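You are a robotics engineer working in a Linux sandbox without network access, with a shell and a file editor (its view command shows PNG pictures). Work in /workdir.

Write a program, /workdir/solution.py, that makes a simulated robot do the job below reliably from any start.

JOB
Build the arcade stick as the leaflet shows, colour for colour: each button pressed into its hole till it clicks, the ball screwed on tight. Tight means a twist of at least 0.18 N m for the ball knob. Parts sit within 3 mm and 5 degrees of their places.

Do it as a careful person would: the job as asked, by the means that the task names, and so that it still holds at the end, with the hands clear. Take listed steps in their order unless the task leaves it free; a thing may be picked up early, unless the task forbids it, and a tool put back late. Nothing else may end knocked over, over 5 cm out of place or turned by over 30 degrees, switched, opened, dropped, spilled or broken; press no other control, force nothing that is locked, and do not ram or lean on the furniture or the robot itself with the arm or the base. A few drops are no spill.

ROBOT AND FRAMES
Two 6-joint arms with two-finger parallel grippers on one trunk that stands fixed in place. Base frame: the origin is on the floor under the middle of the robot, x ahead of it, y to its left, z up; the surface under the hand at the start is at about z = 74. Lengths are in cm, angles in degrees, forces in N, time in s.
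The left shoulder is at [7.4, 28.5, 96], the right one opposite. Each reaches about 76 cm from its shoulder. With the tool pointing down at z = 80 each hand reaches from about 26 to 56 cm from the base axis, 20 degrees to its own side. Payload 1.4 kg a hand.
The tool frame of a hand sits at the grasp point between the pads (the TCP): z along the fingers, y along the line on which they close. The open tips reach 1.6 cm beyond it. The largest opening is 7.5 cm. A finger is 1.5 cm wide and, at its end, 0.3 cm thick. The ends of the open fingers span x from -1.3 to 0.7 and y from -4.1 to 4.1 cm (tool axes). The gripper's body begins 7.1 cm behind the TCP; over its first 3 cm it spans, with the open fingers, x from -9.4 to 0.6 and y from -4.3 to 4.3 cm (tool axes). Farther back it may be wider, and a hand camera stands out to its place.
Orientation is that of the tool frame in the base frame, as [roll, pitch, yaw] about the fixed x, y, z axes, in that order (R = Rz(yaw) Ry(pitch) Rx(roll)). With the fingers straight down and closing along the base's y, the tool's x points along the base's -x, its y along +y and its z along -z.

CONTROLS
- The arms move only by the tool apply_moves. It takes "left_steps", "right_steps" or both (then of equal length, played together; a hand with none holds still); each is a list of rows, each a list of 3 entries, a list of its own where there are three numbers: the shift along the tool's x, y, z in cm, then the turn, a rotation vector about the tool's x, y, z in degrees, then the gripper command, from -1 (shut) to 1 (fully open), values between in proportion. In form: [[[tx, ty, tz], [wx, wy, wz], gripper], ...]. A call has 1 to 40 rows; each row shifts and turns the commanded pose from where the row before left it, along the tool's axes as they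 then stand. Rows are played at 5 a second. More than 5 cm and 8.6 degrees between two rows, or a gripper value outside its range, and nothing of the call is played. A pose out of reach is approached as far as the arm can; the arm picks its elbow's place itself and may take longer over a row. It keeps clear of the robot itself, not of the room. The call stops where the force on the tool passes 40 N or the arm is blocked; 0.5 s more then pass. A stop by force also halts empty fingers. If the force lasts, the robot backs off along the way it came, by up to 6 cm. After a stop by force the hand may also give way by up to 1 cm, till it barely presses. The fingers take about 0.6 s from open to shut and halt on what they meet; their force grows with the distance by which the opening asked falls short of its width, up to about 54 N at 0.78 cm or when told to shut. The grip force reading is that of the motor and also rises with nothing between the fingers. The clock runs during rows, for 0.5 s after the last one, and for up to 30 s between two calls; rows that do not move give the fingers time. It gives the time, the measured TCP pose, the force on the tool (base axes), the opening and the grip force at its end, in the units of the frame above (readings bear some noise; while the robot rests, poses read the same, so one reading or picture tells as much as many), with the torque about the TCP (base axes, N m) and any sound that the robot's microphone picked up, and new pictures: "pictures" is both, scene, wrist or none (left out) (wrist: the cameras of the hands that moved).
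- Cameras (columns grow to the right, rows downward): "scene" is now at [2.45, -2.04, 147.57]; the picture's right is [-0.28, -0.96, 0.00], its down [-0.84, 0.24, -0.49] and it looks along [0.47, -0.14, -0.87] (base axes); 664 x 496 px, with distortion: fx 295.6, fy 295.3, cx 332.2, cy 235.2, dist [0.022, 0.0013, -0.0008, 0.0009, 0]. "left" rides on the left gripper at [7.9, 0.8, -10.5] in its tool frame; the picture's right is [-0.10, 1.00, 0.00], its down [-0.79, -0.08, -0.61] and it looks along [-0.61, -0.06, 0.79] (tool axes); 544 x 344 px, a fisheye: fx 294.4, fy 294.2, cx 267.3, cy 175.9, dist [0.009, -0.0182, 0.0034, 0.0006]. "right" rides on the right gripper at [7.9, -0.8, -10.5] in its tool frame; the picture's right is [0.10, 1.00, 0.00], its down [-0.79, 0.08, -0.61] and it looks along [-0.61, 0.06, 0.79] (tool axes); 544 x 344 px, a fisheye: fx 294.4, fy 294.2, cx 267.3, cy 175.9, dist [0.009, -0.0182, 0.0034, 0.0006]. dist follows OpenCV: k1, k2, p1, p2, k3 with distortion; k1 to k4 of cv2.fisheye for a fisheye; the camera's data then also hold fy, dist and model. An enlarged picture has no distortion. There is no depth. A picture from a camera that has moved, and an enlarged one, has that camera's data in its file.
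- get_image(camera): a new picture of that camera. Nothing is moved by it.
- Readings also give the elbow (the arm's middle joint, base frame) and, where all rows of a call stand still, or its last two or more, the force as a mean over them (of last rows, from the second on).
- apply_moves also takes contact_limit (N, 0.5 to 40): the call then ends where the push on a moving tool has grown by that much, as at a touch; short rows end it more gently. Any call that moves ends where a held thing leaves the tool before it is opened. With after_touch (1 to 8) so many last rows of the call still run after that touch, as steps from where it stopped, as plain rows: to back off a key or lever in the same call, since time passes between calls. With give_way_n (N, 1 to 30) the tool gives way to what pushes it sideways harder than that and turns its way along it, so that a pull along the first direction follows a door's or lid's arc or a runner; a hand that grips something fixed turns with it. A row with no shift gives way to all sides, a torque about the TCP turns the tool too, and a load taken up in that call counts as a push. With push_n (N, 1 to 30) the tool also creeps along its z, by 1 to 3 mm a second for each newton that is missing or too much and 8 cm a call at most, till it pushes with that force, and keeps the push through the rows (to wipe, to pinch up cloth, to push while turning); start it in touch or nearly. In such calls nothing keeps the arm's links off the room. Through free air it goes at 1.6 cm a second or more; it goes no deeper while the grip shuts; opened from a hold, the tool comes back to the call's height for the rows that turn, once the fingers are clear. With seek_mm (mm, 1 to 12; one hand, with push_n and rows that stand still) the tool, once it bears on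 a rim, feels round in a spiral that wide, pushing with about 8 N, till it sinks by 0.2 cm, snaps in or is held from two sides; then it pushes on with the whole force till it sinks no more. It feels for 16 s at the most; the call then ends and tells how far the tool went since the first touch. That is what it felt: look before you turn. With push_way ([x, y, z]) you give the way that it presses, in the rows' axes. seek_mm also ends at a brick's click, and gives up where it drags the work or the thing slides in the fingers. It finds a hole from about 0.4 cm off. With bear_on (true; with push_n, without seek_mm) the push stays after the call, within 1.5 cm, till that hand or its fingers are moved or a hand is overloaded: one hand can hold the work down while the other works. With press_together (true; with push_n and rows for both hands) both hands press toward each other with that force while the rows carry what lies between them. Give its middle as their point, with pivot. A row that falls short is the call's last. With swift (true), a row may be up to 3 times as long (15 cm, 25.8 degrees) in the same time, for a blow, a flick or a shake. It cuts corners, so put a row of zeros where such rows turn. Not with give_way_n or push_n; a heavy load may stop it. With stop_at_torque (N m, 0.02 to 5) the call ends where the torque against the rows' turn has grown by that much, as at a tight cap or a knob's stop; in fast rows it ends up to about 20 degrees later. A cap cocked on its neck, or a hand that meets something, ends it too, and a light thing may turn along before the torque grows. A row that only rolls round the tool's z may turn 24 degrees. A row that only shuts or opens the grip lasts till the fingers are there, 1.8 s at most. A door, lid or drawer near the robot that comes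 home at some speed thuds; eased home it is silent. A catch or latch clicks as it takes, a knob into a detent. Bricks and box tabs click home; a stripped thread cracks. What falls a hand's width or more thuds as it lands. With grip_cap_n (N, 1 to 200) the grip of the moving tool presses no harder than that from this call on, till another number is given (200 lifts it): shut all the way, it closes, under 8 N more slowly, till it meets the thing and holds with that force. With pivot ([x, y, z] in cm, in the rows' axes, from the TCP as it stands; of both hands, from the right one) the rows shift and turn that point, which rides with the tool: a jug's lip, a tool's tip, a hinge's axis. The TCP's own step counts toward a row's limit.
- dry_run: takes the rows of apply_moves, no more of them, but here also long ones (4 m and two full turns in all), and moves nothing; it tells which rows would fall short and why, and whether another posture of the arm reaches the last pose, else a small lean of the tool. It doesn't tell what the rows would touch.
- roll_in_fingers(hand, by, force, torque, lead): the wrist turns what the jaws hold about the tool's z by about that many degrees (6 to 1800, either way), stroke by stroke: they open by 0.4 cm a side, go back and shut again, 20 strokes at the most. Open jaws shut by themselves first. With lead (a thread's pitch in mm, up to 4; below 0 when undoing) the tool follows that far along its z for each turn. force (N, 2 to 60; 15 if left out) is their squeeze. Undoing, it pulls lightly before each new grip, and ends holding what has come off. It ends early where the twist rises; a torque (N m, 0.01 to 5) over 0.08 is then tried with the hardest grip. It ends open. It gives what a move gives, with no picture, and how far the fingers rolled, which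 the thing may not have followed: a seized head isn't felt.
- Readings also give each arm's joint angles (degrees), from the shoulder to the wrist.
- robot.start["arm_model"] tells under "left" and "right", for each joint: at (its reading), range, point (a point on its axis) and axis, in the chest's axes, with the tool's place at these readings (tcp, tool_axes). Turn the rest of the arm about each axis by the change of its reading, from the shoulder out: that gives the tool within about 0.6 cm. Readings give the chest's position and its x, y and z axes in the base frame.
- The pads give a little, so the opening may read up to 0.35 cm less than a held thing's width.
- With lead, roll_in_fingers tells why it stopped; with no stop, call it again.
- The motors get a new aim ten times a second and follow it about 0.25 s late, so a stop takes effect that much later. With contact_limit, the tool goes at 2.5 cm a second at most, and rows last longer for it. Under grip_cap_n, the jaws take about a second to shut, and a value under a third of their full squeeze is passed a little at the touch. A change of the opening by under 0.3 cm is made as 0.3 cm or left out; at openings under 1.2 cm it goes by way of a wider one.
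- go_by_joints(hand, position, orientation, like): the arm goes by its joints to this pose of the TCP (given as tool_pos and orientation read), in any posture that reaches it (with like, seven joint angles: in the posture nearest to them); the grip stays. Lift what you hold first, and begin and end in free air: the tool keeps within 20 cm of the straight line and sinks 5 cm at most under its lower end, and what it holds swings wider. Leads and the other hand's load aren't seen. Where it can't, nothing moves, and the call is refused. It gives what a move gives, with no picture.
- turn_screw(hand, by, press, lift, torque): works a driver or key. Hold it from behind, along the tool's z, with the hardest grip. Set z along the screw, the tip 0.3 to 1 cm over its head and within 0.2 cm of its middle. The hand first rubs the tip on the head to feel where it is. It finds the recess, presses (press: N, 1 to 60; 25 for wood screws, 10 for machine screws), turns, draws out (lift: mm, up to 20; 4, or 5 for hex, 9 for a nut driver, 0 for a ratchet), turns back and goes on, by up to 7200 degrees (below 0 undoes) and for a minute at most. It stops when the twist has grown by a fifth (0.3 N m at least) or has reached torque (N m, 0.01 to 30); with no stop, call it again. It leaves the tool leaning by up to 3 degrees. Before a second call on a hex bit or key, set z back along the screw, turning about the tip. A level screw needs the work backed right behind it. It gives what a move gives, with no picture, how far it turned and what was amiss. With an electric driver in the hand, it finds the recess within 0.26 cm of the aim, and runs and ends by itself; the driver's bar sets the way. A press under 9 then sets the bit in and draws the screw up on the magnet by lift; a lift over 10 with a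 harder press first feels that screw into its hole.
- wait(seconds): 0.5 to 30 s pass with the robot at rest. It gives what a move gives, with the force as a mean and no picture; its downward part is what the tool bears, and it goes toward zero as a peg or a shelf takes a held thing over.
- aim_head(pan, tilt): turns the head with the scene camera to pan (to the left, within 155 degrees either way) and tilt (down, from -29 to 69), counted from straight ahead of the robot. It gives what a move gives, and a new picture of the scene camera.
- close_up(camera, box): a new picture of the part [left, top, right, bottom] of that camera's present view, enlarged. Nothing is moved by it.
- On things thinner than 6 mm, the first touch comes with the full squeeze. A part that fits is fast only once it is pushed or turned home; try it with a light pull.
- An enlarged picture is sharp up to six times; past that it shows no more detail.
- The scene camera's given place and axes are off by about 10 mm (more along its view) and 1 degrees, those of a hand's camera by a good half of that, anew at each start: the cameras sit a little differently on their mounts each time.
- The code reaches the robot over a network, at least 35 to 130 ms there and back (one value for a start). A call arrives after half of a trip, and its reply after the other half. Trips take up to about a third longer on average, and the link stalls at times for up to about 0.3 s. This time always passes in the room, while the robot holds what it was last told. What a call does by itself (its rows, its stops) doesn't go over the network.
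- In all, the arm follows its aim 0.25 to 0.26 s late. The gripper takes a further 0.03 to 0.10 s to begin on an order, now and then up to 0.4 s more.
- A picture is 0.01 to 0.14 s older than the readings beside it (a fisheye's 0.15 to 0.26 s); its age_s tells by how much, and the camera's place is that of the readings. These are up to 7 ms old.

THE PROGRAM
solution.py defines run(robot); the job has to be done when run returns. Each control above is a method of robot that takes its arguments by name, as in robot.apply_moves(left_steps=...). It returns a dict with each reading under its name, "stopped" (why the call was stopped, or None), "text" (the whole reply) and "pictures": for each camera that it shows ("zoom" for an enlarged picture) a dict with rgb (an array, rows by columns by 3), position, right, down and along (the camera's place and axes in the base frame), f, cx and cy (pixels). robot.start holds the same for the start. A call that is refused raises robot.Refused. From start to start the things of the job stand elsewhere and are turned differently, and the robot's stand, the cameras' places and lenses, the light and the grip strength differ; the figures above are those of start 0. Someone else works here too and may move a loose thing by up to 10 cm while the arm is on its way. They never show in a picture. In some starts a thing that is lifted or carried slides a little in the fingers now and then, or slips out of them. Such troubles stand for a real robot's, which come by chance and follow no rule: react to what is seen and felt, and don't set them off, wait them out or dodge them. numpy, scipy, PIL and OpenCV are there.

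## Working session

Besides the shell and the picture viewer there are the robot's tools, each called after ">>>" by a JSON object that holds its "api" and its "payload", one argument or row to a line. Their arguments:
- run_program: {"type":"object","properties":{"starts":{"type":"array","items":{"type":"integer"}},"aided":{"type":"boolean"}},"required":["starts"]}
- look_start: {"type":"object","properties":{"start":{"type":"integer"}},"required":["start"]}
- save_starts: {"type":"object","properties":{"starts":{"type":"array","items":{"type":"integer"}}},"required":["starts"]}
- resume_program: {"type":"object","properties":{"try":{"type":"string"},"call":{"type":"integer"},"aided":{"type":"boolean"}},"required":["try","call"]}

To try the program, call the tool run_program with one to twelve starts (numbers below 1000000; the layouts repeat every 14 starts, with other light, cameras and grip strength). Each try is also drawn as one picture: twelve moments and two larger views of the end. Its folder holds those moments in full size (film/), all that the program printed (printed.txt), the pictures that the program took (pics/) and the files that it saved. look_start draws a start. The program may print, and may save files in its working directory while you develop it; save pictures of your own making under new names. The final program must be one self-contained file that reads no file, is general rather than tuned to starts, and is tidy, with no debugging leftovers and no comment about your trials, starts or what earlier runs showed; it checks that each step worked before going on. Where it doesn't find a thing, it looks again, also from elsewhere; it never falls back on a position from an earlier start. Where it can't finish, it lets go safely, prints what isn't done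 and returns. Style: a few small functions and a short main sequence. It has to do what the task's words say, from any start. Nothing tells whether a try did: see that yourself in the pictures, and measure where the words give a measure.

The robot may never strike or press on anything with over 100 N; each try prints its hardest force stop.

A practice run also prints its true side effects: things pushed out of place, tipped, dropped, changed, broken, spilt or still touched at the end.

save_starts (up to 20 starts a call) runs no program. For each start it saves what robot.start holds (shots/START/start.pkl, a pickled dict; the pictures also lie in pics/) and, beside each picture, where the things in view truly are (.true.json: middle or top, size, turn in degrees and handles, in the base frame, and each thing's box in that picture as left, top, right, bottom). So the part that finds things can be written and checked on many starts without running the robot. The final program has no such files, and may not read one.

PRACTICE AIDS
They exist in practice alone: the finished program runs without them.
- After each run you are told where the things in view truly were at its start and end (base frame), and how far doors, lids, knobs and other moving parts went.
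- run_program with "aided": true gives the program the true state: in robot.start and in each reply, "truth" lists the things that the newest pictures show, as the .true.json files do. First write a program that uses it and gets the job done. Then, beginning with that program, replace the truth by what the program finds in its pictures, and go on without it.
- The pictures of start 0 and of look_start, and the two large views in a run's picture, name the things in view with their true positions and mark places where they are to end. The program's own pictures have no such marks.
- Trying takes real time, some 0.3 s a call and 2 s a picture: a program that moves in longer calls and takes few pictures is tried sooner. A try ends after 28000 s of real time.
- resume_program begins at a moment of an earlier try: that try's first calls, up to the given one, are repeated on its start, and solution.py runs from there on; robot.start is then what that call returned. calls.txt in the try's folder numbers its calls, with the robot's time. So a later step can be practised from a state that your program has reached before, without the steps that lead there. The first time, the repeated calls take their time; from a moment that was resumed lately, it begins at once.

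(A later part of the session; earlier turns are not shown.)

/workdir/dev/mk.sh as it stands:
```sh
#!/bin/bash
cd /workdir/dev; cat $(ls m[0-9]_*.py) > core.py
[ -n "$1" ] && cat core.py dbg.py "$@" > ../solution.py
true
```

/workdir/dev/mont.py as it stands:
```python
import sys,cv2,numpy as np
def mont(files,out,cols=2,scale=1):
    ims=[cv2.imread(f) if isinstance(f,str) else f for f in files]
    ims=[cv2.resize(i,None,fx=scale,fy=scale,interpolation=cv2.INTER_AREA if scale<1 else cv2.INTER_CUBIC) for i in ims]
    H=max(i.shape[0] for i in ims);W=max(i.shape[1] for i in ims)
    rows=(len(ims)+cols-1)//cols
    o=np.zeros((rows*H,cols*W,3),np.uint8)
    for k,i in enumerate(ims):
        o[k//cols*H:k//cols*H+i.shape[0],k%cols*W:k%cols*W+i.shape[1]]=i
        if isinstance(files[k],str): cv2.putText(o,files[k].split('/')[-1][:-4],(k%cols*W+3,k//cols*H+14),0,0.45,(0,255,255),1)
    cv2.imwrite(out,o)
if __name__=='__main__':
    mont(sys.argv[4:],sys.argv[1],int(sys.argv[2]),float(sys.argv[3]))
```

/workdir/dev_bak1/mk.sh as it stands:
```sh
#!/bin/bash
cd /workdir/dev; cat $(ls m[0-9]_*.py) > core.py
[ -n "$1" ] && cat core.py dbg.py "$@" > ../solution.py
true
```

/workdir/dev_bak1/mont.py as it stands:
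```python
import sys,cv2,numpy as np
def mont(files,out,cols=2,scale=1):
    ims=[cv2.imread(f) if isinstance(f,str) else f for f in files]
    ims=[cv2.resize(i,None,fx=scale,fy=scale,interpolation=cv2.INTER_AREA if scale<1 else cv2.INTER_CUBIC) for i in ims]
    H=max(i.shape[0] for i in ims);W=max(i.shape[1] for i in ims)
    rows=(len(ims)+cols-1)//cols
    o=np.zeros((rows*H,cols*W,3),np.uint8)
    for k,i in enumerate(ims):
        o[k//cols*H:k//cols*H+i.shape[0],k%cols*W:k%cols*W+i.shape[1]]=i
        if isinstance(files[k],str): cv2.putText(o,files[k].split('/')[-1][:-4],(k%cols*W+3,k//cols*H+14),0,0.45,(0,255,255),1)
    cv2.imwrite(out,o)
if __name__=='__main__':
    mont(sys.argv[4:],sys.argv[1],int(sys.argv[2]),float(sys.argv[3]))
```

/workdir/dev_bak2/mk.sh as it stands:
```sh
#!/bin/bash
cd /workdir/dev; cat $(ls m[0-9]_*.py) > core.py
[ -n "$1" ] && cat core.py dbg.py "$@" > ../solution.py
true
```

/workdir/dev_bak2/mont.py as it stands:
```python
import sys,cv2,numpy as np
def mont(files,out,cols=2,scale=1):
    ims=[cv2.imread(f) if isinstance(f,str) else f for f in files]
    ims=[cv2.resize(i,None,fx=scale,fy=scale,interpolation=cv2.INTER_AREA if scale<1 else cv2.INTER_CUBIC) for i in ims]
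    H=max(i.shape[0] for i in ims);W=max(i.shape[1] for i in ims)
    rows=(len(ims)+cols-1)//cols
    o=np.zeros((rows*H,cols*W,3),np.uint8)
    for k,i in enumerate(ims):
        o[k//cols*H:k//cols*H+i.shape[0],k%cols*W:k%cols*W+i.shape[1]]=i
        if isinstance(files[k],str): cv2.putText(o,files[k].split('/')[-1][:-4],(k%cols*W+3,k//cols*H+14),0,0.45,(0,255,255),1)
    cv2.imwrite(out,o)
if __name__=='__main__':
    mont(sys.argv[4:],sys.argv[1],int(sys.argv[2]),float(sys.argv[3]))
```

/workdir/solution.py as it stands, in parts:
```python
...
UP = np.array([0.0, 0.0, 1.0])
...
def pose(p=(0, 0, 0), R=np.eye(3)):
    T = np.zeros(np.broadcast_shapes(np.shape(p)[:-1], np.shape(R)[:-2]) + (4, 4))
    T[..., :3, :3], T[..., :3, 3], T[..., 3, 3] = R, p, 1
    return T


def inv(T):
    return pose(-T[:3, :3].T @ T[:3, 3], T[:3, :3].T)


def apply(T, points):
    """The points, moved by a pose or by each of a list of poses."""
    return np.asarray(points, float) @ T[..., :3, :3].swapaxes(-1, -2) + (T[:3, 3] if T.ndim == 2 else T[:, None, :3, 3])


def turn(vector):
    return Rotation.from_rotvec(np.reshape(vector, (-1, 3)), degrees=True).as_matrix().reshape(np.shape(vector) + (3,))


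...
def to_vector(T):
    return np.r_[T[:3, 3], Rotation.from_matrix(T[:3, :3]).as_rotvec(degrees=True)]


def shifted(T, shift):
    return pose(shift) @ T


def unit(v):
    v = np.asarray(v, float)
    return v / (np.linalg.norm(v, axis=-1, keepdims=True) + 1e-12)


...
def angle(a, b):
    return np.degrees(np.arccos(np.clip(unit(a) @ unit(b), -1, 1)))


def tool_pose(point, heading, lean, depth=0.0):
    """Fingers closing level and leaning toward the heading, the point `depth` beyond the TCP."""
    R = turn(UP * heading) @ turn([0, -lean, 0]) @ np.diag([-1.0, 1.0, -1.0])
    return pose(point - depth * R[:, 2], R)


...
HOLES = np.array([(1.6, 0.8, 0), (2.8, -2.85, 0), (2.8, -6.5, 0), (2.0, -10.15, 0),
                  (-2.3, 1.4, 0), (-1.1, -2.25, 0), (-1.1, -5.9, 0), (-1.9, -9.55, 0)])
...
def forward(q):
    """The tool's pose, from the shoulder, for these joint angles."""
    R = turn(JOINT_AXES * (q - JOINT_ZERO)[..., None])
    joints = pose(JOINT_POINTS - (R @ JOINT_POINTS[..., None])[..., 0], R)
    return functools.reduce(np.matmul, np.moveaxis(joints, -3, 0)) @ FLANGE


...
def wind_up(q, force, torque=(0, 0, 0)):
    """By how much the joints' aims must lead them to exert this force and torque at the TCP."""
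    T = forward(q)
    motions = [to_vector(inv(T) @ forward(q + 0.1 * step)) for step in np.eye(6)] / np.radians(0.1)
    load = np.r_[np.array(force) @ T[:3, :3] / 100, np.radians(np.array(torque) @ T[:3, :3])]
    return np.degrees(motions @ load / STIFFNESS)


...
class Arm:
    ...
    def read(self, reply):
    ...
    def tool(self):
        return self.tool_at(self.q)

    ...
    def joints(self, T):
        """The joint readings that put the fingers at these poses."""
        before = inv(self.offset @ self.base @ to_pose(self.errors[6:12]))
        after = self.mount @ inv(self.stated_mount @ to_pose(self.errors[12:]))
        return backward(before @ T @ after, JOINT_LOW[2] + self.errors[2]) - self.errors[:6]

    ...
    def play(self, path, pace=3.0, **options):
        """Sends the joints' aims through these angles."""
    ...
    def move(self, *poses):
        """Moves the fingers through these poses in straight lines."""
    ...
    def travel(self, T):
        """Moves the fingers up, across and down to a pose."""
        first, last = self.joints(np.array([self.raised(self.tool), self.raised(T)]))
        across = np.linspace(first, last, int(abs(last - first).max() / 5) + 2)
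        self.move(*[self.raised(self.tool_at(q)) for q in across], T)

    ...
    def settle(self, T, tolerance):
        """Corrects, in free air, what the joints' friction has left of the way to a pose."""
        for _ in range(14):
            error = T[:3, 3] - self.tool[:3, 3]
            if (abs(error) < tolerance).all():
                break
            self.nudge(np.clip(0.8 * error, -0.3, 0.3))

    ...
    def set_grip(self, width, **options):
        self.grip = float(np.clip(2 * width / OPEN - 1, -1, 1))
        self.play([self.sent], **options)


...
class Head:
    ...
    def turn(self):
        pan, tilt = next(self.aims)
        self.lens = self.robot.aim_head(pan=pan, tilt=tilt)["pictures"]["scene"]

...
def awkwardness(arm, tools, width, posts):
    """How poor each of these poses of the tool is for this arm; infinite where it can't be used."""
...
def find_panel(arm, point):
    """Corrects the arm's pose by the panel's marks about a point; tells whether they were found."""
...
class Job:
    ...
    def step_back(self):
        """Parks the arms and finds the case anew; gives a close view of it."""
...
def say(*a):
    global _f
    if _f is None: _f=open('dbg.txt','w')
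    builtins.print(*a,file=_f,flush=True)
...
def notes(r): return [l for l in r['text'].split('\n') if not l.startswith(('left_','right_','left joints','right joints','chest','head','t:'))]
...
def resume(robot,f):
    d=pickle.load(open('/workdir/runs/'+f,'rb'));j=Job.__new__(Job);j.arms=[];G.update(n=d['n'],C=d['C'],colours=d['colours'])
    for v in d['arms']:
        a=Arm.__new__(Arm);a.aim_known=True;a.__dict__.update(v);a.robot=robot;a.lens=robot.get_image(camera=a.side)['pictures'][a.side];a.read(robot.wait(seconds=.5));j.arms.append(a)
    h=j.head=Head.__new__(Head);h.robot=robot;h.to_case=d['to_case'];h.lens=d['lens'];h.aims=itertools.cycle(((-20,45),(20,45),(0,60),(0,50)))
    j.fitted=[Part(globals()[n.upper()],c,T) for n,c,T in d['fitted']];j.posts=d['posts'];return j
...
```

```bash
cd /workdir; echo 4; awk '/^== yellow/{n++} n>=2' runs/025_start4/dbg.txt | cut -c1-900 | head -34; echo 0; awk '/^== orange/{n++} n>=1' runs/025_start0/dbg.txt | cut -c1-300 | head -70
```

```text
4
== yellow button [ 2.8  -2.85  0.  ] call 207 t 279.3 wall 411
    k0 find_case marks 561 cam z 69.0 [-0. -0.  0. -0. -0. -0.]
    k28 seated yellow button OK 0.83 0.96 [ 2.78 -2.84 -0.45] d [-0.02  0.01  0.05] tilt 1.0 (array([ 2.8, -2.8, -0.7]), 0, 102.0)
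== green button [ 2.8 -6.5  0. ] call 209 t 286.3 wall 419
    k0 find_case marks 562 cam z 69.0 [ 0.    0.   -0.   -0.   -0.01  0.  ]
    k29 seated green button none 0.42 0.00 [ 2.78 -6.52 -0.47] d [-0.02 -0.02  0.03] tilt 0.8 (array([ 2.8, -2.8, -0.7]), 0, 102.0)
    survey r(-26,-11) r(-0,1) y(-13,25) y(1,-2) g(-26,2) g(-21,-20) w(-22,-5) w(-22,23) w(13,25) b(-19,25) b(-2,-24)
    k30 inspect green button OK 0.81 0.87 [-25.74   1.56  -4.18] d [ 0.28 -0.42  0.32] tilt 0.2 (array([-25.6,   1.6,  -4.6]), 0, -102.0)
    k31 inspect green button OK 0.82 0.88 [-20.75 -20.7   -4.07] d [ 0.61 -0.57  0.43] tilt 0.1 (array([-20.5, -20.8,  -4.6]), 0, -28.0)
  plan right lean 40 from [-25.61   1.54  -6.  ] to None
    k32 find_part green button OK 0.83 0.93 [-25.72   1.87  -4.54] d [-0.1   0.33 -0.04] tilt 0.3 (array([-25.6,   1.6,  -4.6]), 0, -102.0)
    k33 find_part green button OK 0.74 0.77 [-25.64   1.64  -4.62] d [-0.02  0.1  -0.12] tilt 0.1 (array([-25.6,   1.6,  -4.6]), 0, -102.0)
    picked tool [-25.99   1.21  -3.12] dq [ 0.38  0.11  0.06  0.29 -0.16  0.26] F [0.5, -0.3, 1.8] w 3.18 22.4
    k34 find_panel marks 345 cam z 7.7 
      offset [-0.08 -0.    0.02] [-0.01  0.07 -0.13]
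    k35 find_hold green button OK 0.75 0.70 [ 2.56 -6.52  3.63] d [-0.19 -0.08 -0.1 ] tilt 0.2 (array([ 2.6, -6.5,  3.4]), 1, -116.0)
    k36 find_panel marks 335 cam z 6.1 
      offset [-0.13  0.04  0.03] [-0.03  0.08 -0.05]
    feel True foot [-0.06  0.   -0.13] | 1.3(0.7,0) 1.1(0.1,0) 0.8(0.3,1) 0.3(0.3,-1) 0.2(0.3,0) -0.0(0.2,1)
    k0 find_case marks 544 cam z 69.0 [ 0.   -0.   -0.   -0.01 -0.02 -0.01]
    k37 seated green button OK 0.79 0.89 [ 2.79 -6.53 -0.38] d [-0.01 -0.03  0.12] tilt 0.2 (array([ 2.8, -6.5, -0.6]), 0, -115.0)
    k38 find_panel marks 314 cam z 8.5 
      offset [-0.22  0.21  0.  ] [0.14 0.15 0.18]
   !! 254 apply_moves ['heard: snap']
  press right 36 [ 2.8 -6.5  0. ] 6:7[ 2.5 -6.7  0.8] 5:6[ 2.5 -6.7  0.9]
== green button [ 2.8 -6.5  0. ] call 256 t 348.3 wall 509
    k0 find_case marks 550 cam z 69.0 [-0.   -0.    0.    0.01 -0.    0.  ]
    k39 seated green button OK 0.86 0.87 [ 2.79 -6.5  -0.49] d [-0.01  0.    0.01] tilt 0.3 (array([ 2.8, -6.5, -0.7]), 0, -115.0)
== white button [  2.   -10.15   0.  ] call 258 t 354.8 wall 516
    k0 find_case marks 548 cam z 69.0 [-0.    0.    0.    0.    0.    0.01]
    k40 seated white button none 0.40 0.34 [  1.98 -10.15  -0.47] d [-0.02  0.    0.03] tilt 1.0 (array([ 2.8, -6.5, -0.7]), 0, -115.0)
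    survey r(-26,-11) r(-0,1) y(-13,25) y(1,-2) g(-21,-20) w(-22,-5) w(-22,23) w(13,24) b(-19,25) b(-2,-24)
    k41 inspect white button OK 0.66 1.00 [-23.26  -4.59  -3.85] d [-0.85  0.19  0.65] tilt 0.2 (array([-22.9,  -4.7,  -4.6]), 0, 171.0)
    k42 inspect white button OK 0.64 1.00 [-22.44  22.95  -3.76] d [-0.93 -0.24  0.74] tilt 0.3 (array([-22.1,  23.1,  -4.6]), 0, 140.0)
0
== orange washer [0.  7.8 0. ] call 648 t 837.7 wall 1295
    k0 find_case marks 453 cam z 68.2 [ 0. -0. -0. -0. -0. -0.]
    k111 seated orange washer none 0.23 0.00 [0.01 7.82 0.94] d [0.01 0.02 0.83] tilt 1.7 (array([-6.8, 24. , -4.2]), 0, -90.0)
    survey r(-2,-2) r(0,1) y(-3,-9) y(1,-2) g(-3,2) g(2,-6) w(-2,-6) w(1,-10) b(-22,-16) b(-1,8) o(-7,24)
    k112 inspect orange washer OK 0.73 0.95 [-6.85 24.01 -4.11] d [ 0.34 -0.09  0.88] tilt 0.3 (array([-6.8, 24. , -4.2]), 0, -90.0)
  plan left lean 40 from [-6.8  24.02 -4.3 ] to None
    k113 find_part orange washer OK 0.97 0.91 [-7.09 24.02 -4.19] d [-0.28  0.    0.  ] tilt 0.4 (array([-6.8, 24. , -4.2]), 0, -90.0)
    k114 find_part orange washer OK 1.00 0.81 [-6.95 24.01 -4.2 ] d [-0.15 -0.01 -0.01] tilt 0.3 (array([-6.8, 24. , -4.2]), 0, -90.0)
    picked tool [-7.45 24.24 -3.34] dq [-0.36  0.42 -0.65  0.3   0.28 -0.36] F [-3.0, 1.0, 1.4] w 3.66 21.5
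    k115 find_panel marks 99 cam z 9.5 
      offset [ 0.19 -0.04  0.  ] [-0.68  0.16 -5.02]
    k116 find_hold orange washer OK 0.99 0.99 [1.22 8.8  5.69] d [-0.08  0.08  0.07] tilt 2.5 (array([1.3, 8.8, 5.6]), 3, -111.0)
    k117 find_panel marks 100 cam z 8.2 
      offset [ 0.18 -0.02 -0.04] [-0.3   0.19 -4.57]
    feel False foot [ 0.08 -0.13  1.04] | 2.7(1.6,-1) 2.7(1.6,-1) 2.7(1.1,-0) 2.6(1.6,1) 2.1(1.1,-0) 2.0(0.7,-0) 2.0(0.6,-0) 2.0(0.6,-0) 1.9(1.0,1) 1.4(0.3,-1) 1.1(0.6,-1) 1.2(1.2,1) 1.2(1.9,2) 1.1(2.3,4) 1.1(2.1,3) 1.1(2.0,1) 1.1(2.5,4) 1.1(2.3,4) 1.1(2.3,4) 1.0(2.1,4) 1.0(2.1,4) 1.0(2.1,4) 1.0(2.2
    k118 find_panel marks 107 cam z 8.7 
      offset [ 0.11  0.01 -0.02] [-0.6   0.16 -3.29]
    k119 find_hold orange washer none 0.38 0.71 [-0.01  7.7   5.49] d [ 0.26 -0.05  0.58] tilt 14.7 (array([-0.1,  7.6,  4.9]), 31, -113.0)
    feel False foot [ 0.39 -0.    1.37] | 2.3(1.9,1) 2.3(0.6,0) 2.0(0.9,0) 1.9(1.9,1) 1.9(2.0,1) 1.8(2.3,3) 1.8(2.5,3) 1.8(2.6,3) 1.8(2.6,3) 1.7(2.7,4) 1.7(2.8,4) 1.5(2.2,4) 1.3(2.0,4) 1.2(2.2,5) 1.2(2.2,6) 1.3(2.0,4)
>>> the orange washer is not properly in the fingers; trying again
    k0 find_case marks 459 cam z 68.2 [-0.02  0.01  0.    0.01 -0.01  0.04]
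    k120 seated orange washer none 0.24 0.00 [ 0.    7.78 -0.04] d [ 0.   -0.02 -0.15] tilt 1.1 (array([-7. , 23.7, -4.2]), 0, -83.0)
    survey r(-2,-2) r(0,1) y(-3,-9) y(1,-2) g(-3,2) g(2,-6) w(-2,-6) w(1,-10) b(-22,-16) b(-1,8) o(-7,24)
    k121 inspect orange washer OK 0.70 0.95 [-7.06 23.72 -4.12] d [ 0.28 -0.07  0.87] tilt 0.4 (array([-7. , 23.7, -4.2]), 0, -83.0)
  plan right lean 40 from [-7.02 23.73 -4.3 ] to None
    k122 find_part orange washer OK 0.96 0.95 [-7.07 23.87 -3.92] d [-0.06  0.14  0.27] tilt 0.5 (array([-7. , 23.7, -4.2]), 0, -83.0)
    k123 find_part orange washer OK 0.97 0.94 [-7.14 23.71 -4.16] d [-0.12 -0.03  0.03] tilt 0.4 (array([-7. , 23.7, -4.2]), 0, -83.0)
    picked tool [-7.7  23.55 -3.36] dq [ 0.13  1.34 -0.75  0.13  0.27  0.12] F [-1.3, -2.1, 1.6] w 3.59 21.2
    k124 find_panel marks 82 cam z 9.8 
      offset [ 0.01 -0.12 -0.09] [-0.09  0.33 -5.35]
    k125 find_hold orange washer OK 0.99 0.63 [1.09 8.31 6.11] d [-0.18 -0.06  0.01] tilt 2.9 (array([1.1, 8.5, 6. ]), 3, -90.0)
    k126 find_panel marks 90 cam z 7.8 
      offset [-0.03 -0.08 -0.12] [-0.12  0.36 -6.13]
    feel True foot [-0.18 -0.05 -0.3 ] | 2.8(0.4,1) 2.8(0.4,0) 2.8(0.7,2) 2.9(2.7,3) 2.8(2.1,4) 2.7(1.6,4) 2.4(0.3,2) 2.2(0.6,3) 1.9(1.0,4) 1.7(0.6,3) 1.4(0.3,3) 1.3(0.7,3) 1.3(1.4,4) 1.3(3.7,3) 1.3(3.4,6) 1.3(3.5,3) 1.2w(3.4,5) 1.3(3.0,3) 1.3(3.2,5) 1.3(2.7,5) 1.2(2.8,6) 1.2(2.9,5) 1.2w(2.0,6) 1.2(
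    k0 find_case marks 455 cam z 68.2 [ 0.01  0.   -0.   -0.01  0.   -0.02]
    k127 seated orange washer OK 0.63 0.70 [-0.01  7.77  0.02] d [-0.01 -0.03 -0.09] tilt 0.8 (array([-0.1,  7.8,  0. ]), 0, -85.0)
== blue ball [0.  7.8 0. ] call 807 t 1027.8 wall 1639
    k0 find_case marks 455 cam z 68.2 [0.   0.   0.   0.01 0.   0.01]
    k128 seated blue ball none 0.20 0.00 [0.01 7.82 5.14] d [0.01 0.02 0.98] tilt 0.2 (array([-22.5, -15.7,  -4.3]), 0, -142.0)
    survey r(-2,-2) r(0,1) y(-3,-9) y(1,-2) g(-3,2) g(2,-6) w(-2,-6) w(1,-10) b(-22,-16) o(-2,8)
    k129 inspect blue ball OK 0.86 0.99 [-22.68 -15.67  -4.05] d [-0.26 -0.04  0.29] tilt 0.1 (array([-22.5, -15.7,  -4.3]), 0, -142.0)
  plan right lean 36 from [-22.56 -15.79  -6.  ] to None
    k130 find_part blue ball OK 0.93 0.95 [-22.87 -15.91  -4.18] d [-0.31 -0.12  0.15] tilt 0.3 (array([-22.5, -15.7,  -4.3]), 0, -142.0)
    k131 find_part blue ball OK 0.78 0.83 [-22.49 -15.71  -4.44] d [ 0.07  0.07 -0.1 ] tilt 0.1 (array([-22.5, -15.7,  -4.3]), 0, -142.0)
    picked tool [-23.12 -15.84  -3.96] dq [ 0.27  0.78 -0.36 -0.27 -0.24  0.2 ] F [-0.7, -0.5, 1.8] w 3.34 21.0
    k132 find_panel marks 144 cam z 11.8 
      offset [-0.03 -0.04 -0.09] [-0.07  0.31  0.05]
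    k133 find_hold blue ball OK 0.77 0.89 [0.3  7.4  7.67] d [0.14 0.07 0.03] tilt 0.3 (array([0.3, 7.4, 7.5]), 1, -120.0)
    k134 find_panel marks 171 cam z 9.9 
      offset [-0.04 -0.1  -0.11] [-0.14  0.2  -0.03]
    feel True foot [0.16 0.15 0.09] | 0.5(0.9,0) 0.3(0.6,-1) 0.3(1.7,1) 0.3(1.7,2) 0.2(2.1,-0) 0.1(1.7,3)
    k0 find_case marks 440 cam z 68.2 [-0.   -0.    0.    0.02 -0.04  0.01]
    k135 seated blue ball OK 0.85 0.99 [0.03 7.8  4.83] d [ 0.03 -0.    0.66] tilt 0.2 (array([0. , 7.8, 4.7]), 0, -117.0)
  stroke right 19 44
    k136 find_part blue ball OK 0.78 0.93 [0.03 7.94 4.94] d [0.   0.15 0.11] tilt 0.3 (array([0. , 7.8, 4.7]), 0, -117.0)
    k137 find_part blue ball OK 0.81 0.72 [0.01 7.78 4.86] d [-0.02 -0.01  0.03] tilt 0.5 (array([0. , 7.8, 4.7]), 0, -117.0)
    stroke 0.12 tool [-0.16  7.84  5.01] dq [ 0.3   1.67 -0.66 -0.32 -0.12 -0.16] F [2.5, 0.5, 2.8] w 3.35 21.5
    stroke 0.07 tool [-0.16  7.72  5.37] dq [ 0.06  1.26  0.55 -1.2  -0.43 -0.07] F [-8.7, -6.7, 1.7] w 3.32 25.8
    stroke 0.07 tool [-0.28  7.75  5.21] dq [-0.13  2.07 -0.96 -0.38 -0.34 -0.29] F [-6.5, -5.4, 2.0] w 3.34 20.6
    stroke 0.08 tool [-0.18  7.74  5.41] dq [-0.27  2.   -1.01  0.15 -0.24  0.49] F [-8.6, -6.5, 2.2] w 3.34 21.0
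    k138 find_part blue ball OK 0.83 0.70 [0.08 7.83 4.72] d [ 0.05  0.04 -0.11] tilt 0.4 (array([0. , 7.8, 4.6]), 0, -115.0)
    stroke 0.14 tool [-0.24  7.73  5.06] dq [-0.39  1.32 -0.18 -0.55 -0.17 -0.2 ] F [-10.9, -7.4, 1.3] w 3.34 20.6
    stroke 0.08 tool [-0.14  7.63  5.41] dq [-0.5   2.17 -1.12  0.42  0.32  0.38] F [-8.3, -5.8, 1.9] w 3.35 21.5
    stroke 0.05 tool [-0.14  7.77  5.3 ] dq [-0.5   1.6  -0.11 -0.62  0.31 -0.33] F [-7.7, -6.7, 0.8] w 3.35 21.5
    stroke 0.12 tool [-0.16  7.78  5.26] dq [-0.63  1.19  0.34 -0.51  0.37  0.33] F [-3.5, -2.7, 2.1] w 3.35 26.4
    k139 find_part blue ball OK 0.81 0.74 [0.17 7.53 4.74] d [ 0.14 -0.26 -0.09] tilt 0.3 (array([0. , 7.8, 4.5]), 0, -110.0)
    stroke 0.06 tool [-0.3   7.98  5.15] dq [-0.81  1.54 -0.12 -0.6  -0.3  -0.18] F [-8.0, -6.1, 1.9] w 3.35 21.4
    stroke 0.07 tool [-0.41  8.05  5.1 ] dq [-1.01  1.79 -0.91 -0.36 -0.4  -0.32] F [-6.5, -5.2, 1.5] w 3.34 25.6
    stroke 0.13 tool [-0.39  8.09  5.1 ] dq [-1.17  1.04  0.6  -1.3   0.02 -0.82] F [-12.7, -9.7, 2.1] w 3.35 20.9
    stroke 0.14 tool [-0.35  8.07  5.1 ] dq [-1.22  1.    0.23 -1.1  -0.1  -0.92] F [-11.1, -8.0, 0.4] w 3.35 21.3
```

```bash
cd /workdir; tail -1 runs/025_start0/dbg.txt; awk '/k139 find_part/{n++} n>=1' runs/025_start0/dbg.txt | cut -c1-200 | sed 's/(array/ /; s/dq \[[^]]*\]//' | awk 'NR>4' | cut -c1-150 | head -100
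```

```text
end call 1238 t 1805.0 wall 3101
    stroke 0.14 tool [-0.35  8.07  5.1 ]  F [-11.1, -8.0, 0.4] w 3.35 21.3
    k140 find_part blue ball OK 0.75 0.68 [-0.02  7.65  4.79] d [-0.04 -0.14 -0.04] tilt 1.1  ([0. , 7.8, 4.4]), 0, -105.0)
    stroke 0.13 tool [-0.29  8.03  5.11]  F [-7.7, -5.9, 1.9] w 3.35 21.4
    stroke 0.1 tool [-0.37  8.05  5.08]  F [-11.8, -7.7, 0.5] w 3.32 26.0
    stroke 0.14 tool [-0.33  8.01  5.1 ]  F [-4.2, -2.4, 1.9] w 3.28 21.1
    stroke 0.12 tool [-0.46  8.18  5.19]  F [-1.3, -1.5, 1.6] w 3.29 25.9
    k141 find_part blue ball OK 0.81 0.74 [0.06 7.94 4.69] d [ 0.03  0.14 -0.14] tilt 0.4  ([0. , 7.8, 4.3]), 0, -78.0)
    stroke 0.12 tool [-0.58  8.04  4.74]  F [-11.0, -8.0, 1.7] w 3.35 21.3
    stroke 0.1 tool [-0.43  8.13  5.09]  F [-13.1, -8.5, 1.3] w 3.35 20.9
    stroke 0.15 tool [-0.47  8.09  5.06]  F [3.5, 2.9, 2.3] w 3.35 26.4
    stroke 0.09 tool [-0.36  8.08  4.87]  F [-7.7, -6.7, 0.6] w 3.33 21.2
    k142 find_part blue ball OK 0.82 0.70 [0.03 7.82 4.76] d [ 0.01  0.02 -0.07] tilt 0.7  ([0. , 7.8, 4.3]), 0, 20.0)
    stroke 0.1 tool [-0.36  7.99  4.98]  F [-7.3, -5.4, -0.5] w 3.3 26.8
    stroke 0.12 tool [-0.44  8.02  4.89]  F [-10.5, -9.0, 0.7] w 3.34 20.8
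    stroke 0.09 tool [-0.39  7.98  4.86]  F [-7.8, -5.6, -0.3] w 3.34 20.8
    stroke 0.11 tool [-0.37  7.99  4.71]  F [-6.7, -4.9, 0.4] w 3.3 25.7
      settle 9 [-0.04 -0.04 -0.04]
    k143 find_part blue ball OK 0.78 0.66 [0.07 7.79 4.84] d [ 0.04 -0.01  0.01] tilt 1.2  ([0. , 7.8, 4.2]), 0, -71.0)
    stroke 0.08 tool [-0.4   7.97  5.06]  F [-10.5, -6.7, 1.5] w 3.33 20.5
      settle 11 [0.09 0.03 0.04]
    stroke 0.09 tool [-0.35  8.02  5.26]  F [-7.6, -5.8, 1.1] w 3.31 26.1
      settle 10 [ 0.02 -0.01  0.06]
    stroke 0.12 tool [-0.39  7.96  5.19]  F [-7.6, -5.6, 0.2] w 3.28 21.0
      settle 10 [0.1  0.02 0.25]
    stroke 0.09 tool [-0.42  8.07  4.9 ]  F [-9.0, -6.5, 0.4] w 3.3 21.1
      settle 10 [ 0.09 -0.03  0.24]
    k144 find_part blue ball OK 0.86 0.67 [0.04 7.87 4.79] d [ 0.01  0.08 -0.04] tilt 0.3  ([0. , 7.8, 4.2]), 0, -66.0)
    stroke 0.09 tool [-0.45  8.07  5.09]  F [1.5, -0.2, 0.6] w 3.29 21.4
      settle 10 [-0.12 -0.    0.22]
    stroke 0.14 tool [-0.58  8.03  4.44]  F [-6.3, -4.4, -0.4] w 3.28 26.3
      settle 10 [-0.09 -0.12  0.18]
    stroke 0.12 tool [-0.42  7.98  4.56]  F [-3.2, -1.9, 0.1] w 3.29 26.6
      settle 13 [ 0.03 -0.05  0.05]
    stroke 0.09 tool [-0.43  8.03  5.04]  F [-8.6, -6.3, 0.0] w 3.29 21.6
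      settle 12 [-0.02 -0.05  0.06]
    k145 find_part blue ball OK 0.85 0.74 [0.04 7.86 4.87] d [0.01 0.07 0.04] tilt 0.3  ([0. , 7.8, 4.2]), 0, -64.0)
    stroke 0.11 tool [-0.41  7.99  4.98]  F [-13.1, -8.2, -0.3] w 3.3 20.6
      settle 14 [-0.04 -0.01 -0.11]
    stroke 0.06 tool [-0.23  7.91  5.4 ]  F [-13.3, -8.5, 0.3] w 3.27 21.7
      settle 14 [-0.27 -0.19 -0.56]
    stroke 0.07 tool [-0.12  7.98  5.84]  F [-12.8, -9.7, 1.0] w 3.25 20.9
      settle 14 [-0.16 -0.05 -0.32]
    stroke 0.09 tool [-0.22  8.03  5.72]  F [-3.7, -2.6, 2.9] w 3.26 21.1
>>> Not finished: the ball did not get tight. Fitted so far: red button, yellow button, green button, white button, green button, red button, white bu
end call 1238 t 1805.0 wall 3101
```

```bash
cd /workdir; grep -n -B3 -A3 '!!' runs/025_start0/dbg.txt | grep -v snap | grep -A3 -B3 '!!' | cut -c1-500; grep " stroke" runs/025_start0/dbg.txt | sed 's/.*dq//; s/F.*//' | awk 'NR%3==0'; grep -n "offset\|feel" runs/025_start0/dbg.txt | cut -c1-100 | sed -n '1~4p' | head -20; grep " picked" runs/025_start0/dbg.txt | cut -c1-100
```

```text
17-    k7 find_hold red button OK 0.75 0.86 [2.42 0.52 3.95] d [-0.02 -0.01  0.14] tilt 0.6 (array([2.4, 0.5, 3.7]), 0, -135.0)
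18-    k8 find_panel marks 374 cam z 8.0 
19-      offset [-0.02 -0.02 -0.09] [-0.08  0.09 -0.04]
20:   !! 93 apply_moves ['stopped in row 6 (right hand): the force on the tool passed its limit at 40 N (the readings are from after the stop); the commanded pose is now the measured one']
21-    feel False foot [ 0.21 -0.09  1.58] | 2.2(0.7,-1) 2.0(0.8,0) 1.7(0.6,-0) 1.6(0.7,0) 1.6(0.9,3) 1.6(1.0,3) 1.6(1.3,4) 1.6(1.4,4) 1.5(1.7,4) 1.5(1.9,7) 1.5(2.0,5)
22->>> the right arm was stopped: stopped in row 6 (right hand): the force on the tool passed its limit at 40 N (the readings are from after the stop); the commanded pose is now the measured one; trying again
23-    k0 find_case marks 579 cam z 68.3 [-0.01 -0.    0.    0.    0.   -0.  ]
 [ 0.06  1.26  0.55 -1.2  -0.43 -0.07] 
 [-0.39  1.32 -0.18 -0.55 -0.17 -0.2 ] 
 [-0.63  1.19  0.34 -0.51  0.37  0.33] 
 [-1.17  1.04  0.6  -1.3   0.02 -0.82] 
 [-1.59  1.11  0.61 -1.2   0.2   0.07] 
 [-2.04  0.43  1.32 -1.92  0.59 -0.61] 
 [-2.19  0.73  0.31 -0.45  0.16 -0.95] 
 [-2.61  0.42  1.05 -1.55  0.79 -0.41] 
 [-3.02  0.21  1.4  -2.87  1.4  -0.27] 
 [-3.41 -0.08  2.2  -3.43  1.45 -0.95] 
 [-3.87 -0.17  2.07 -3.31  1.28 -1.55] 
 [-4.19 -0.27  4.07 -4.92  2.36 -2.1 ] 
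16:      offset [-0.04 -0.01 -0.07] [0.02 0.22 0.05]
36:      offset [-0.05  0.   -0.07] [0.04 0.1  0.06]
61:      offset [-0.03  0.01 -0.08] [0.03 0.19 0.04]
86:      offset [ 0.01 -0.04 -0.06] [ 0.02  0.08 -0.22]
93:    feel True foot [ 0.04 -0.02 -0.12] | 1.4(2.0,1) 1.0(1.7,1) 1.0(4.5,-0) 1.0(3.5,1) 0.5(0.9,1) 
118:    feel True foot [0.01 0.02 0.07] | 1.5(1.1,-1) 1.4(2.1,-0) 0.9(0.5,-0) 0.6(1.0,-1) 0.4(0.5,-1
149:    feel True foot [-0.04  0.02 -0.04] | 1.5(1.7,2) 1.2(0.9,2) 1.0(0.8,1) 0.7(0.6,2) 0.5(0.7,0) 
173:    feel True foot [-0.01 -0.04 -0.33] | 1.2(1.3,1) 1.1(0.5,0) 1.0(1.3,0) 0.9(2.9,1) 0.8(2.1,1) 
197:    feel True foot [-0.02 -0.03 -0.2 ] | 1.2(0.2,0) 0.9(0.3,0) 0.7(0.5,0) 0.6(0.5,1) 0.6(0.5,3) 
228:    feel True foot [-0.04  0.04 -0.18] | 1.4(0.6,-1) 1.2(0.5,-0) 0.9(0.6,0) 0.6(1.0,-1) 0.4(0.5,
253:    feel True foot [ 0.03  0.02 -1.18] | 3.1(1.2,0) 3.0(1.1,0) 2.9(1.8,-0) 2.5(1.0,1) 2.1(1.3,0)
272:      offset [ 0.11  0.01 -0.02] [-0.6   0.16 -3.29]
289:    feel True foot [-0.18 -0.05 -0.3 ] | 2.8(0.4,1) 2.8(0.4,0) 2.8(0.7,2) 2.9(2.7,3) 2.8(2.1,4) 
    picked tool [ -6.4  -26.75  -2.34] dq [-0.58  0.48  0.15  0.04 -0.14 -0.55] F [1.0, -0.1, 2.1] w
    picked tool [ -5.98 -26.87  -2.22] dq [ 0.31  0.45  0.17 -0.17 -0.39  0.2 ] F [-0.9, -0.1, 1.5] 
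    picked tool [-26.05   9.5   -3.28] dq [-0.03  0.35 -0.12  0.15  0.11 -0.05] F [-1.2, 0.2, 1.1] w
    picked tool [-23.28  -4.37  -3.27] dq [ 0.31  0.41 -0.14  0.02 -0.29  0.31] F [-0.3, -0.4, 0.6] 
    picked tool [-27.45  17.92  -3.06] dq [ 0.03  0.59  0.02 -0.16  0.08  0.04] F [0.0, -1.4, 1.9] w
    picked tool [-14.9  -30.01  -3.15] dq [ 0.52  0.54 -0.11 -0.03 -0.47  0.29] F [-0.5, -0.3, 1.1] 
    picked tool [-25.49  27.98  -3.09] dq [ 0.27  0.86 -0.13  0.03  0.18  0.37] F [-0.9, -2.4, 2.0] 
    picked tool [-25.76   3.37  -3.17] dq [ 0.06  0.33 -0.06  0.11 -0.07  0.11] F [-2.2, -1.3, 1.3] 
    picked tool [-20.36 -20.83  -2.95] dq [ 0.56  0.84 -0.08 -0.23 -0.32  0.34] F [-1.3, 0.1, 2.1] w
    picked tool [-19.06  12.12  -3.63] dq [ 0.23  0.71  0.28 -0.54 -0.18 -0.  ] F [-1.1, -1.4, 1.5] 
    picked tool [-7.45 24.24 -3.34] dq [-0.36  0.42 -0.65  0.3   0.28 -0.36] F [-3.0, 1.0, 1.4] w 3.
    picked tool [-7.7  23.55 -3.36] dq [ 0.13  1.34 -0.75  0.13  0.27  0.12] F [-1.3, -2.1, 1.6] w 3
    picked tool [-23.12 -15.84  -3.96] dq [ 0.27  0.78 -0.36 -0.27 -0.24  0.2 ] F [-0.7, -0.5, 1.8] 
```

```bash
cd /workdir; grep -n -E "^==|>>>" runs/025_start4/dbg.txt | cut -c1-140 | tail -16; awk '/^== yellow button \[-1.9/{n++} n>=1' runs/025_start4/dbg.txt | cut -c1-1000 | head -30; cat runs/025_start0/printed.txt | tail -5; ls runs/025_start0 | grep -v pkl
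```

```text
176:== red button [-1.1  -2.25  0.  ] call 469 t 636.1 wall 938
179:== white button [-1.1 -5.9  0. ] call 471 t 643.2 wall 947
201:== white button [-1.1 -5.9  0. ] call 523 t 707.9 wall 1042
204:== yellow button [-1.9  -9.55  0.  ] call 525 t 714.1 wall 1049
227:>>> no loose yellow button is in sight; trying again
236:>>> no loose yellow button is in sight; trying again
245:>>> no loose yellow button is in sight; trying again
254:>>> no loose yellow button is in sight; trying again
263:>>> no loose yellow button is in sight; trying again
272:>>> no loose yellow button is in sight; trying again
282:>>> no loose yellow button is in sight; trying again
292:>>> no loose yellow button is in sight; trying again
301:>>> no loose yellow button is in sight; trying again
311:>>> no loose yellow button is in sight; trying again
321:>>> no loose yellow button is in sight; trying again
322:>>> Not finished: the yellow button could not be fitted. Fitted so far: red button, yellow button, green button, white button, green but
== yellow button [-1.9  -9.55  0.  ] call 525 t 714.1 wall 1049
    k0 find_case marks 487 cam z 69.0 [-0.  0.  0.  0. -0.  0.]
    k88 seated yellow button none 0.42 0.00 [-1.93 -9.56 -0.43] d [-0.03 -0.01  0.07] tilt 1.2 (array([-1.1, -5.9, -0.7]), 0, 176.0)
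    survey r(-3,-1) r(-0,1) y(-13,25) y(1,-2) g(-4,2) w(-2,-6) w(1,-10) b(-19,25) b(-2,-24)
    k89 inspect yellow button OK 0.77 0.97 [-12.85  24.91  -3.15] d [ 0.6  -0.16  0.45] tilt 0.2 (array([-12.6,  25. ,  -3.7]), 0, -13.0)
  plan right lean 40 from [-12.58  25.02  -5.1 ] to None
    k90 find_part yellow button OK 0.83 1.00 [-12.77  25.38  -3.19] d [-0.18  0.36  0.41] tilt 0.8 (array([-12.6,  25. ,  -3.7]), 0, -13.0)
    k91 find_part yellow button OK 0.77 0.96 [-12.6   25.11  -3.66] d [-0.01  0.09 -0.06] tilt 0.2 (array([-12.6,  25. ,  -3.7]), 0, -13.0)
    picked tool [-12.93  24.77  -2.1 ] dq [ 0.29  2.04 -2.59  1.14 -0.39  0.37] F [-0.1, 0.3, 0.2] w 3.2 22.5
    k92 find_panel marks 128 cam z 7.2 
      offset [ 0.78  0.13 -0.33] [-0.83 -1.8  -1.29]
    k93 find_hold yellow button OK 0.78 0.97 [-4.03 -9.53  3.47] d [-0.33 -0.07 -0.19] tilt 1.9 (array([-4.7, -9.7,  3.8]), 1, -43.0)
    k94 find_panel marks 269 cam z 7.3 
      offset [-0.12  0.05  0.11] [-0.02  0.1  -0.09]
    feel True foot [-0.55 -0.09  0.17] | 1.9(8.1,1) 1.6(6.5,1) 1.5(3.2,0) 1.2(2.5,1) 0.8(0.6,1) 1.1(4.9,2) 0.8(4.0,2) 0.8(4.0,1) 0.8(3.8,2) 0.8(3.8,3) 0.8(3.8,3) 0.8(3.7,4) 0.8(3.8,4) 0.8(4.2,6) 0.8(4.1,6) 0.8(4.1,5) 0.8w(3.8,5) 0.8(3.8,6) 0.8(3.7,6) 0.7w(3.5,5) 0.8w(3.5,7) 0.8w(3.5,6) 0.8w(3.5,4) 0.7w(3.3,6) 0.7w(3.1,6) 0.7w(3.1,6) 0.7w(2.8,6) 0.7w(2.4,6) 0.7w(1.5,6) 0.7w(1.7,7) 0.1w(7.4,6)
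    k0 find_case marks 461 cam z 69.0 [-0.01 -0.01  0.01 -0.02 -0.   -0.01]
    k95 seated yellow button none 0.38 0.98 [-1.9  -9.56  0.87] d [ 0.   -0.01  1.37] tilt 1.5 (array([-2.1, -9.6,  0.7]), 15, -40.0)
    survey r(-3,-1) r(-0,1) y(-3,-9) y(1,-2) g(-4,2) w(-2,-6) w(1,-10) b(-19,25) b(-2,-24)
    k96 inspect yellow button none 0.49 0.80 [-3.05 -9.48  1.81] d [ 0.33 -0.41  0.31] tilt 0.3 (array([-2.1, -9.6,  0.7]), 15, -40.0)
    survey r(-4,1) r(-2,5) y(-5,-6) y(-1,1) g(-6,6) g(-1,-1) g(13,-53) w(-5,8) w(-4,-2) w(-1,-6) w(13,19) b(-19,27) b(-4,-21) o(-5,12) o(4,12)
    k97 inspect yellow button none 0.37 0.75 [-4.37 -6.07  1.54] d [ 0.14 -0.1   0.04] tilt 83.4 (array([-1.1, -5.9, -0.7]), 0, 176.0)
    survey r(-4,-5) r(-2,-2) y(-5,-11) y(-1,-6) g(-5,-1) g(-1,-8) w(-4,-52) w(-5,-18) w(-4,-9) w(-3,-3) w(-3,2) w(-3,9) w(-4,-8) w(-2,-12) b(-20,22) o(-9,21)
    k98 inspect yellow button none 0.39 0.75 [ -4.48 -11.6    1.84] d [ 0.22 -0.18  0.34] tilt 83.7 (array([-2.1, -9.6,  0.7]), 15, -40.0)
>>> no loose yellow button is in sight; trying again
    k0 find_case marks 458 cam z 69.7 [ 0.11 -0.22  0.08 -0.36 -0.06  0.01]
    k99 seated yellow button none 0.47 0.97 [-1.92 -9.57  0.22] d [-0.02 -0.02  0.72] tilt 3.1 (array([-2.1, -9.6,  0.7]), 15, -40.0)
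    survey r(-3,-1) r(-0,1) y(-3,-9) y(1,-2) g(-4,2) g(1,-6) w(-2,-6) w(1,-10) w(6,41) b(-19,25) b(-2,-24)
    k100 inspect yellow button none 0.48 0.88 [-2.95 -9.43  2.23] d [ 0.39 -0.25  0.73] tilt 84.1 (array([-2.1, -9.6,  0.7]), 15, -40.0)
    survey r(-4,1) r(-1,4) y(-4,-6) y(-1,1) g(-5,5) g(-1,-2) g(12,-53) w(-5,8) w(-3,-3) w(-1,-6) w(13,19) b(-19,27) b(-3,-21) o(-5,11) o(4,12)
    k101 inspect yellow button none 0.36 0.74 [-4.13 -6.51  1.51] d [ 0.1  -0.1   0.01] tilt 83.4 (array([-2.1, -9.6,  0.7]), 15, -40.0)
Not finished: the ball did not get tight. Fitted so far: red button, yellow button, green button, white button, green button, red button, white button, yellow button, blue sleeve, orange washer.
calls.txt
dbg.txt
film
film.png
pics
printed.txt
solution.py
```

```bash
cd /workdir/dev; ls ../runs/025_start9/ck*; cat > e18.py <<'E'
def to_button(j,hole):
    j.step_back();arms=j.arms;posts=j.posts
    tip = pose((-0.45, 0, -1.6))
    tools = np.array([tool_pose(hole + UP, a, lean) @ tip for a in range(-90, 90, 5) for lean in range(0, 70, 2)])
    costs = np.array([awkwardness(arm, tools, 0, posts) + 4 * tools[:, 2, 2] for arm in arms])
    arm, T = arms[costs.min(1).argmin()], tools[costs.min(0).argmin()]
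    arm.set_grip(0, grip_cap_n=200)
    arm.travel(shifted(T, UP * max(1.5, 3.5 - (T @ arm.mount)[2, 3])))
    find_panel(arm, hole)
    arm.move(shifted(T, 0.4 * UP))
    arm.settle(shifted(T, 0.2 * UP), (0.2, 0.2, 0.3))
    return arm,T,arm.joints(T) + arm.sent - arm.q
def rep(tag,a): say(tag,'tip',apply(a.tool,(.45,0,1.6)),'lean',round(angle(a.tool[:3,2],-UP),1),'lag',to_vector(inv(forward(a.q))@forward(a.sent)),'F',a.reply[a.side+'_force'],a.sounds,a.reply['t'])
def raw(robot,a,rows,**k):
    r=robot.apply_moves(**{a.side+'_steps':rows},**k);a.read(r);return r
def main(robot):
    j=resume(robot,'025_start9/ck100.pkl');j.arms[0].aim_known=False
    j.step_back()
    a=j.arms[1];q0=a.sent.copy()
    def probe(tag):
        for d in (1,-1):
            raw(robot,a,[[[d*2,d*2,d*2],[d*3,d*3,d*3],a.grip],[(-np.array([d*2,d*2,d*2])@turn([d*3]*3)).tolist(),[-d*3]*3,a.grip]]+[[[0,0,0],[0,0,0],a.grip]]*2)
        say(tag,to_vector(inv(forward(q0))@forward(a.q)))
    probe('start')
    for k in range(5): raw(robot,a,[[[.004,.014,.0004],[.004,.014,.04],a.grip]]*40)
    probe('after 200 tiny: expect .8 2.8 .08 | .8 2.8 8')
    a.aim_known=False
    arm,T,q=to_button(j,HOLES[0])
    # hold at 5 N, then creep with push_n while the rows turn the hand
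    pre=5;arm.play([q+wind_up(q,-pre*UP)]*2);rep('pre',arm)
    A=forward(arm.sent);B=forward(q+wind_up(q,-(pre+8)*UP));s=to_vector(inv(A)@B);say(s)
    n=20;way=unit(s[:3])
    r=raw(robot,arm,[[[0,0,0],(s[3:]/n).tolist(),-1]]*n,push_n=16,push_way=(way@turn(s[3:]/2)).tolist());rep('push',arm);say(notes(r))
    r=robot.wait(seconds=.5);arm.read(r);rep('after',arm)
    arm.sent=arm.q.copy();arm.aim_known=False;arm.move(shifted(arm.tool,3*UP));rep('lifted',arm)
    for peak in (12,16):
        arm,T,q=to_button(j,HOLES[0])
        arm.play([q+wind_up(q,-5*UP)]*2);rep('pre',arm)
        try:
            arm.play([q+wind_up(q,-peak*UP),q+wind_up(q,-5*UP),q],pace=4.9);rep('pulse',arm)
        except Trouble: rep('stopped',arm)
E
./mk.sh e18.py; python3 -c "import ast;ast.parse(open('../solution.py').read())"
```

```text
../runs/025_start9/ck100.pkl
../runs/025_start9/ck115.pkl
../runs/025_start9/ck130.pkl
../runs/025_start9/ck49.pkl
```

>>> {"api": "resume_program", "payload": {
  "try": "025_start9",
  "call": 100,
  "aided": true
}}

```text
start 9: the program ran to its end; ended at 263 s after 54 calls; force stops 0; side effects: arcade button0 is still touched; picture: runs/026_start9/film.png
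truly, at the start (base frame, cm): arcade stick case middle [68.2, 9.6, 79.2], turned -90.0 degrees; shaft sleeve middle [46.4, 8.6, 75.3], turned -119.0 degrees; dust washer middle [61.4, 33.6, 75.8], turned -90.0 degrees; arcade button middle [41.5, -10.4, 75.4], turned -82.0 degrees; arcade button middle [37.8, 26.2, 75.4], turned -25.0 degrees; arcade button middle [45.5, 3.9, 75.4], turned 93.0 degrees; arcade button middle [44.0, 13.5, 75.4], turned 172.0 degrees; arcade button middle [62.9, -17.3, 76.3], turned -154.0 degrees; arcade button middle [54.2, 12.7, 76.3], turned -90.0 degrees; arcade button middle [37.5, 10.6, 75.4], turned 129.0 degrees; arcade button middle [47.4, -6.6, 75.4], turned -49.0 degrees; ball knob middle [65.6, -10.2, 76.6], turned 26.0 degrees; arcade stick work board middle [67.4, 9.6, 74.8], turned -90.0 degrees
truly, at the end (base frame, cm): arcade stick case middle [68.2, 9.6, 79.2], turned -90.0 degrees; shaft sleeve middle [46.4, 8.6, 75.3], turned -119.0 degrees; dust washer middle [61.4, 33.6, 75.8], turned -90.0 degrees; arcade button middle [69.8, 10.4, 79.3], turned -44.0 degrees; arcade button middle [37.8, 26.2, 75.4], turned -25.0 degrees; arcade button middle [45.5, 3.9, 75.4], turned 93.0 degrees; arcade button middle [44.0, 13.5, 75.4], turned 172.0 degrees; arcade button middle [62.9, -17.3, 76.3], turned -154.0 degrees; arcade button middle [54.2, 12.7, 76.3], turned -90.0 degrees; arcade button middle [37.5, 10.6, 75.4], turned 129.0 degrees; arcade button middle [47.4, -6.6, 75.4], turned -49.0 degrees; ball knob middle [65.6, -10.2, 76.6], turned 26.0 degrees; arcade stick work board middle [67.4, 9.6, 74.8], turned -90.0 degrees; arcade stick leaflet middle [96.0, 6.9, 87.3], turned -90.0 degrees; teal t-shirt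 middle [70.2, 52.0, 75.1], its own corners (two of the hem, then the upper outer ends) [[54.5, 47.4, 74.9], [54.5, 56.6, 75.0], [64.7, 62.0, 75.0], [64.7, 41.9, 75.0]], the middle of its top edge [51.9, 52.0, 74.2], 28% lying open
```

```bash
cd /workdir; cut -c1-330 runs/026_start9/dbg.txt
```

```text
    k0 find_case marks 560 cam z 69.9 [ 0. -0. -0. -0.  0. -0.]
start [-0.14 -0.23  0.09 -0.02  0.45  0.09]
after 200 tiny: expect .8 2.8 .08 | .8 2.8 8 [-0.3   1.8   0.17 -0.14  3.03  8.39]
    k0 find_case marks 560 cam z 69.9 [ 0. -0. -0.  0.  0. -0.]
    k1 find_panel marks 352 cam z 5.5 
      offset [ 0.02  0.06 -0.03] [0.03 0.13 0.11]
pre tip [1.47 0.79 0.8 ] lean 49.8 lag [ 6.   -0.39  1.12  0.04  8.67  0.33] F [-1.6, 0.7, 6.5]  208.2
[ 8.39 -0.12  1.04  0.22 13.24  0.5 ]
   !! 128 apply_moves ['heard: snap', 'stopped in row 20 (left hand): the arm was blocked (hand on something outside); the commanded pose is now the measured one']
push tip [2.48 0.58 1.17] lean 51.7 lag [ 6.89 -0.47  0.37  0.49 10.47  0.43] F [-0.5, 0.6, 0.2] snap 213.3
['heard: snap', 'stops so far: 2', 'stopped in row 20 (left hand): the arm was blocked (hand on something outside); the commanded pose is now the measured one']
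after tip [2.24 0.66 0.96] lean 51.0 lag [ 6.59 -0.47  0.52  0.49  9.77  0.39] F [-1.1, -0.4, 0.3] snap 214.3
lifted tip [1.31 0.96 1.33] lean 47.8 lag [-2.54  0.08 -1.06 -0.   -3.2  -0.16] F [-3.6, 1.0, -2.6] snap 215.3
    k0 find_case marks 565 cam z 69.9 [-0.  0.  0. -0.  0. -0.]
    k2 find_panel marks 363 cam z 5.2 
      offset [-0.01  0.02 -0.03] [ 0.    0.14 -0.02]
pre tip [1.4  0.87 0.74] lean 49.7 lag [ 5.82 -0.48  1.12  0.22  8.22  0.17] F [2.2, -1.3, 6.7] snap 237.9
pulse tip [1.73 0.66 0.98] lean 50.9 lag [ 0.79 -0.3   0.34  0.07  1.21  0.  ] F [5.8, -1.7, 0.7] snap 239.7
    k0 find_case marks 566 cam z 69.9 [-0.  0. -0. -0.  0.  0.]
    k3 find_panel marks 363 cam z 5.4 
      offset [-0.01  0.03 -0.03] [ 0.02  0.19 -0.01]
pre tip [1.54 0.77 0.72] lean 49.8 lag [ 5.59 -0.31  1.16 -0.07  7.97  0.28] F [0.5, 0.6, 3.7] snap 261.0
pulse tip [1.96 0.68 0.94] lean 51.1 lag [ 0.51 -0.28  0.3  -0.05  0.89  0.04] F [-10.4, 3.7, -0.3] snap 263.2
end call 154 t 263.2 wall 165
```

```bash
cd /workdir; cat dev/kv.py | head -40; python3 dev/kv.py /tmp/a.png 3 0.8 runs/025_start0/k115_* runs/025_start0/k117_* runs/025_start0/k124_* runs/025_start0/k126_* runs/025_start4/k092_* runs/025_start4/k094_*
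```

```text
import sys,pickle,glob,cv2,numpy as np
from mont import mont
def loadk(f): return pickle.load(open(f,'rb'))
if __name__=='__main__':
    ims=[]
    for f in sys.argv[4:]:
        d=loadk(f)
        if 'rgb' not in d: continue
        im=np.ascontiguousarray(d['rgb'][::-1,::-1,::-1] if d['rgb'].shape[0]==544 else d['rgb'][:,:,::-1])
        cv2.putText(im,f.split('/')[-1][:-4],(3,20),0,0.7,(0,255,255),2);ims.append(im)
    mont(ims,sys.argv[1],int(sys.argv[2]),float(sys.argv[3]))
```

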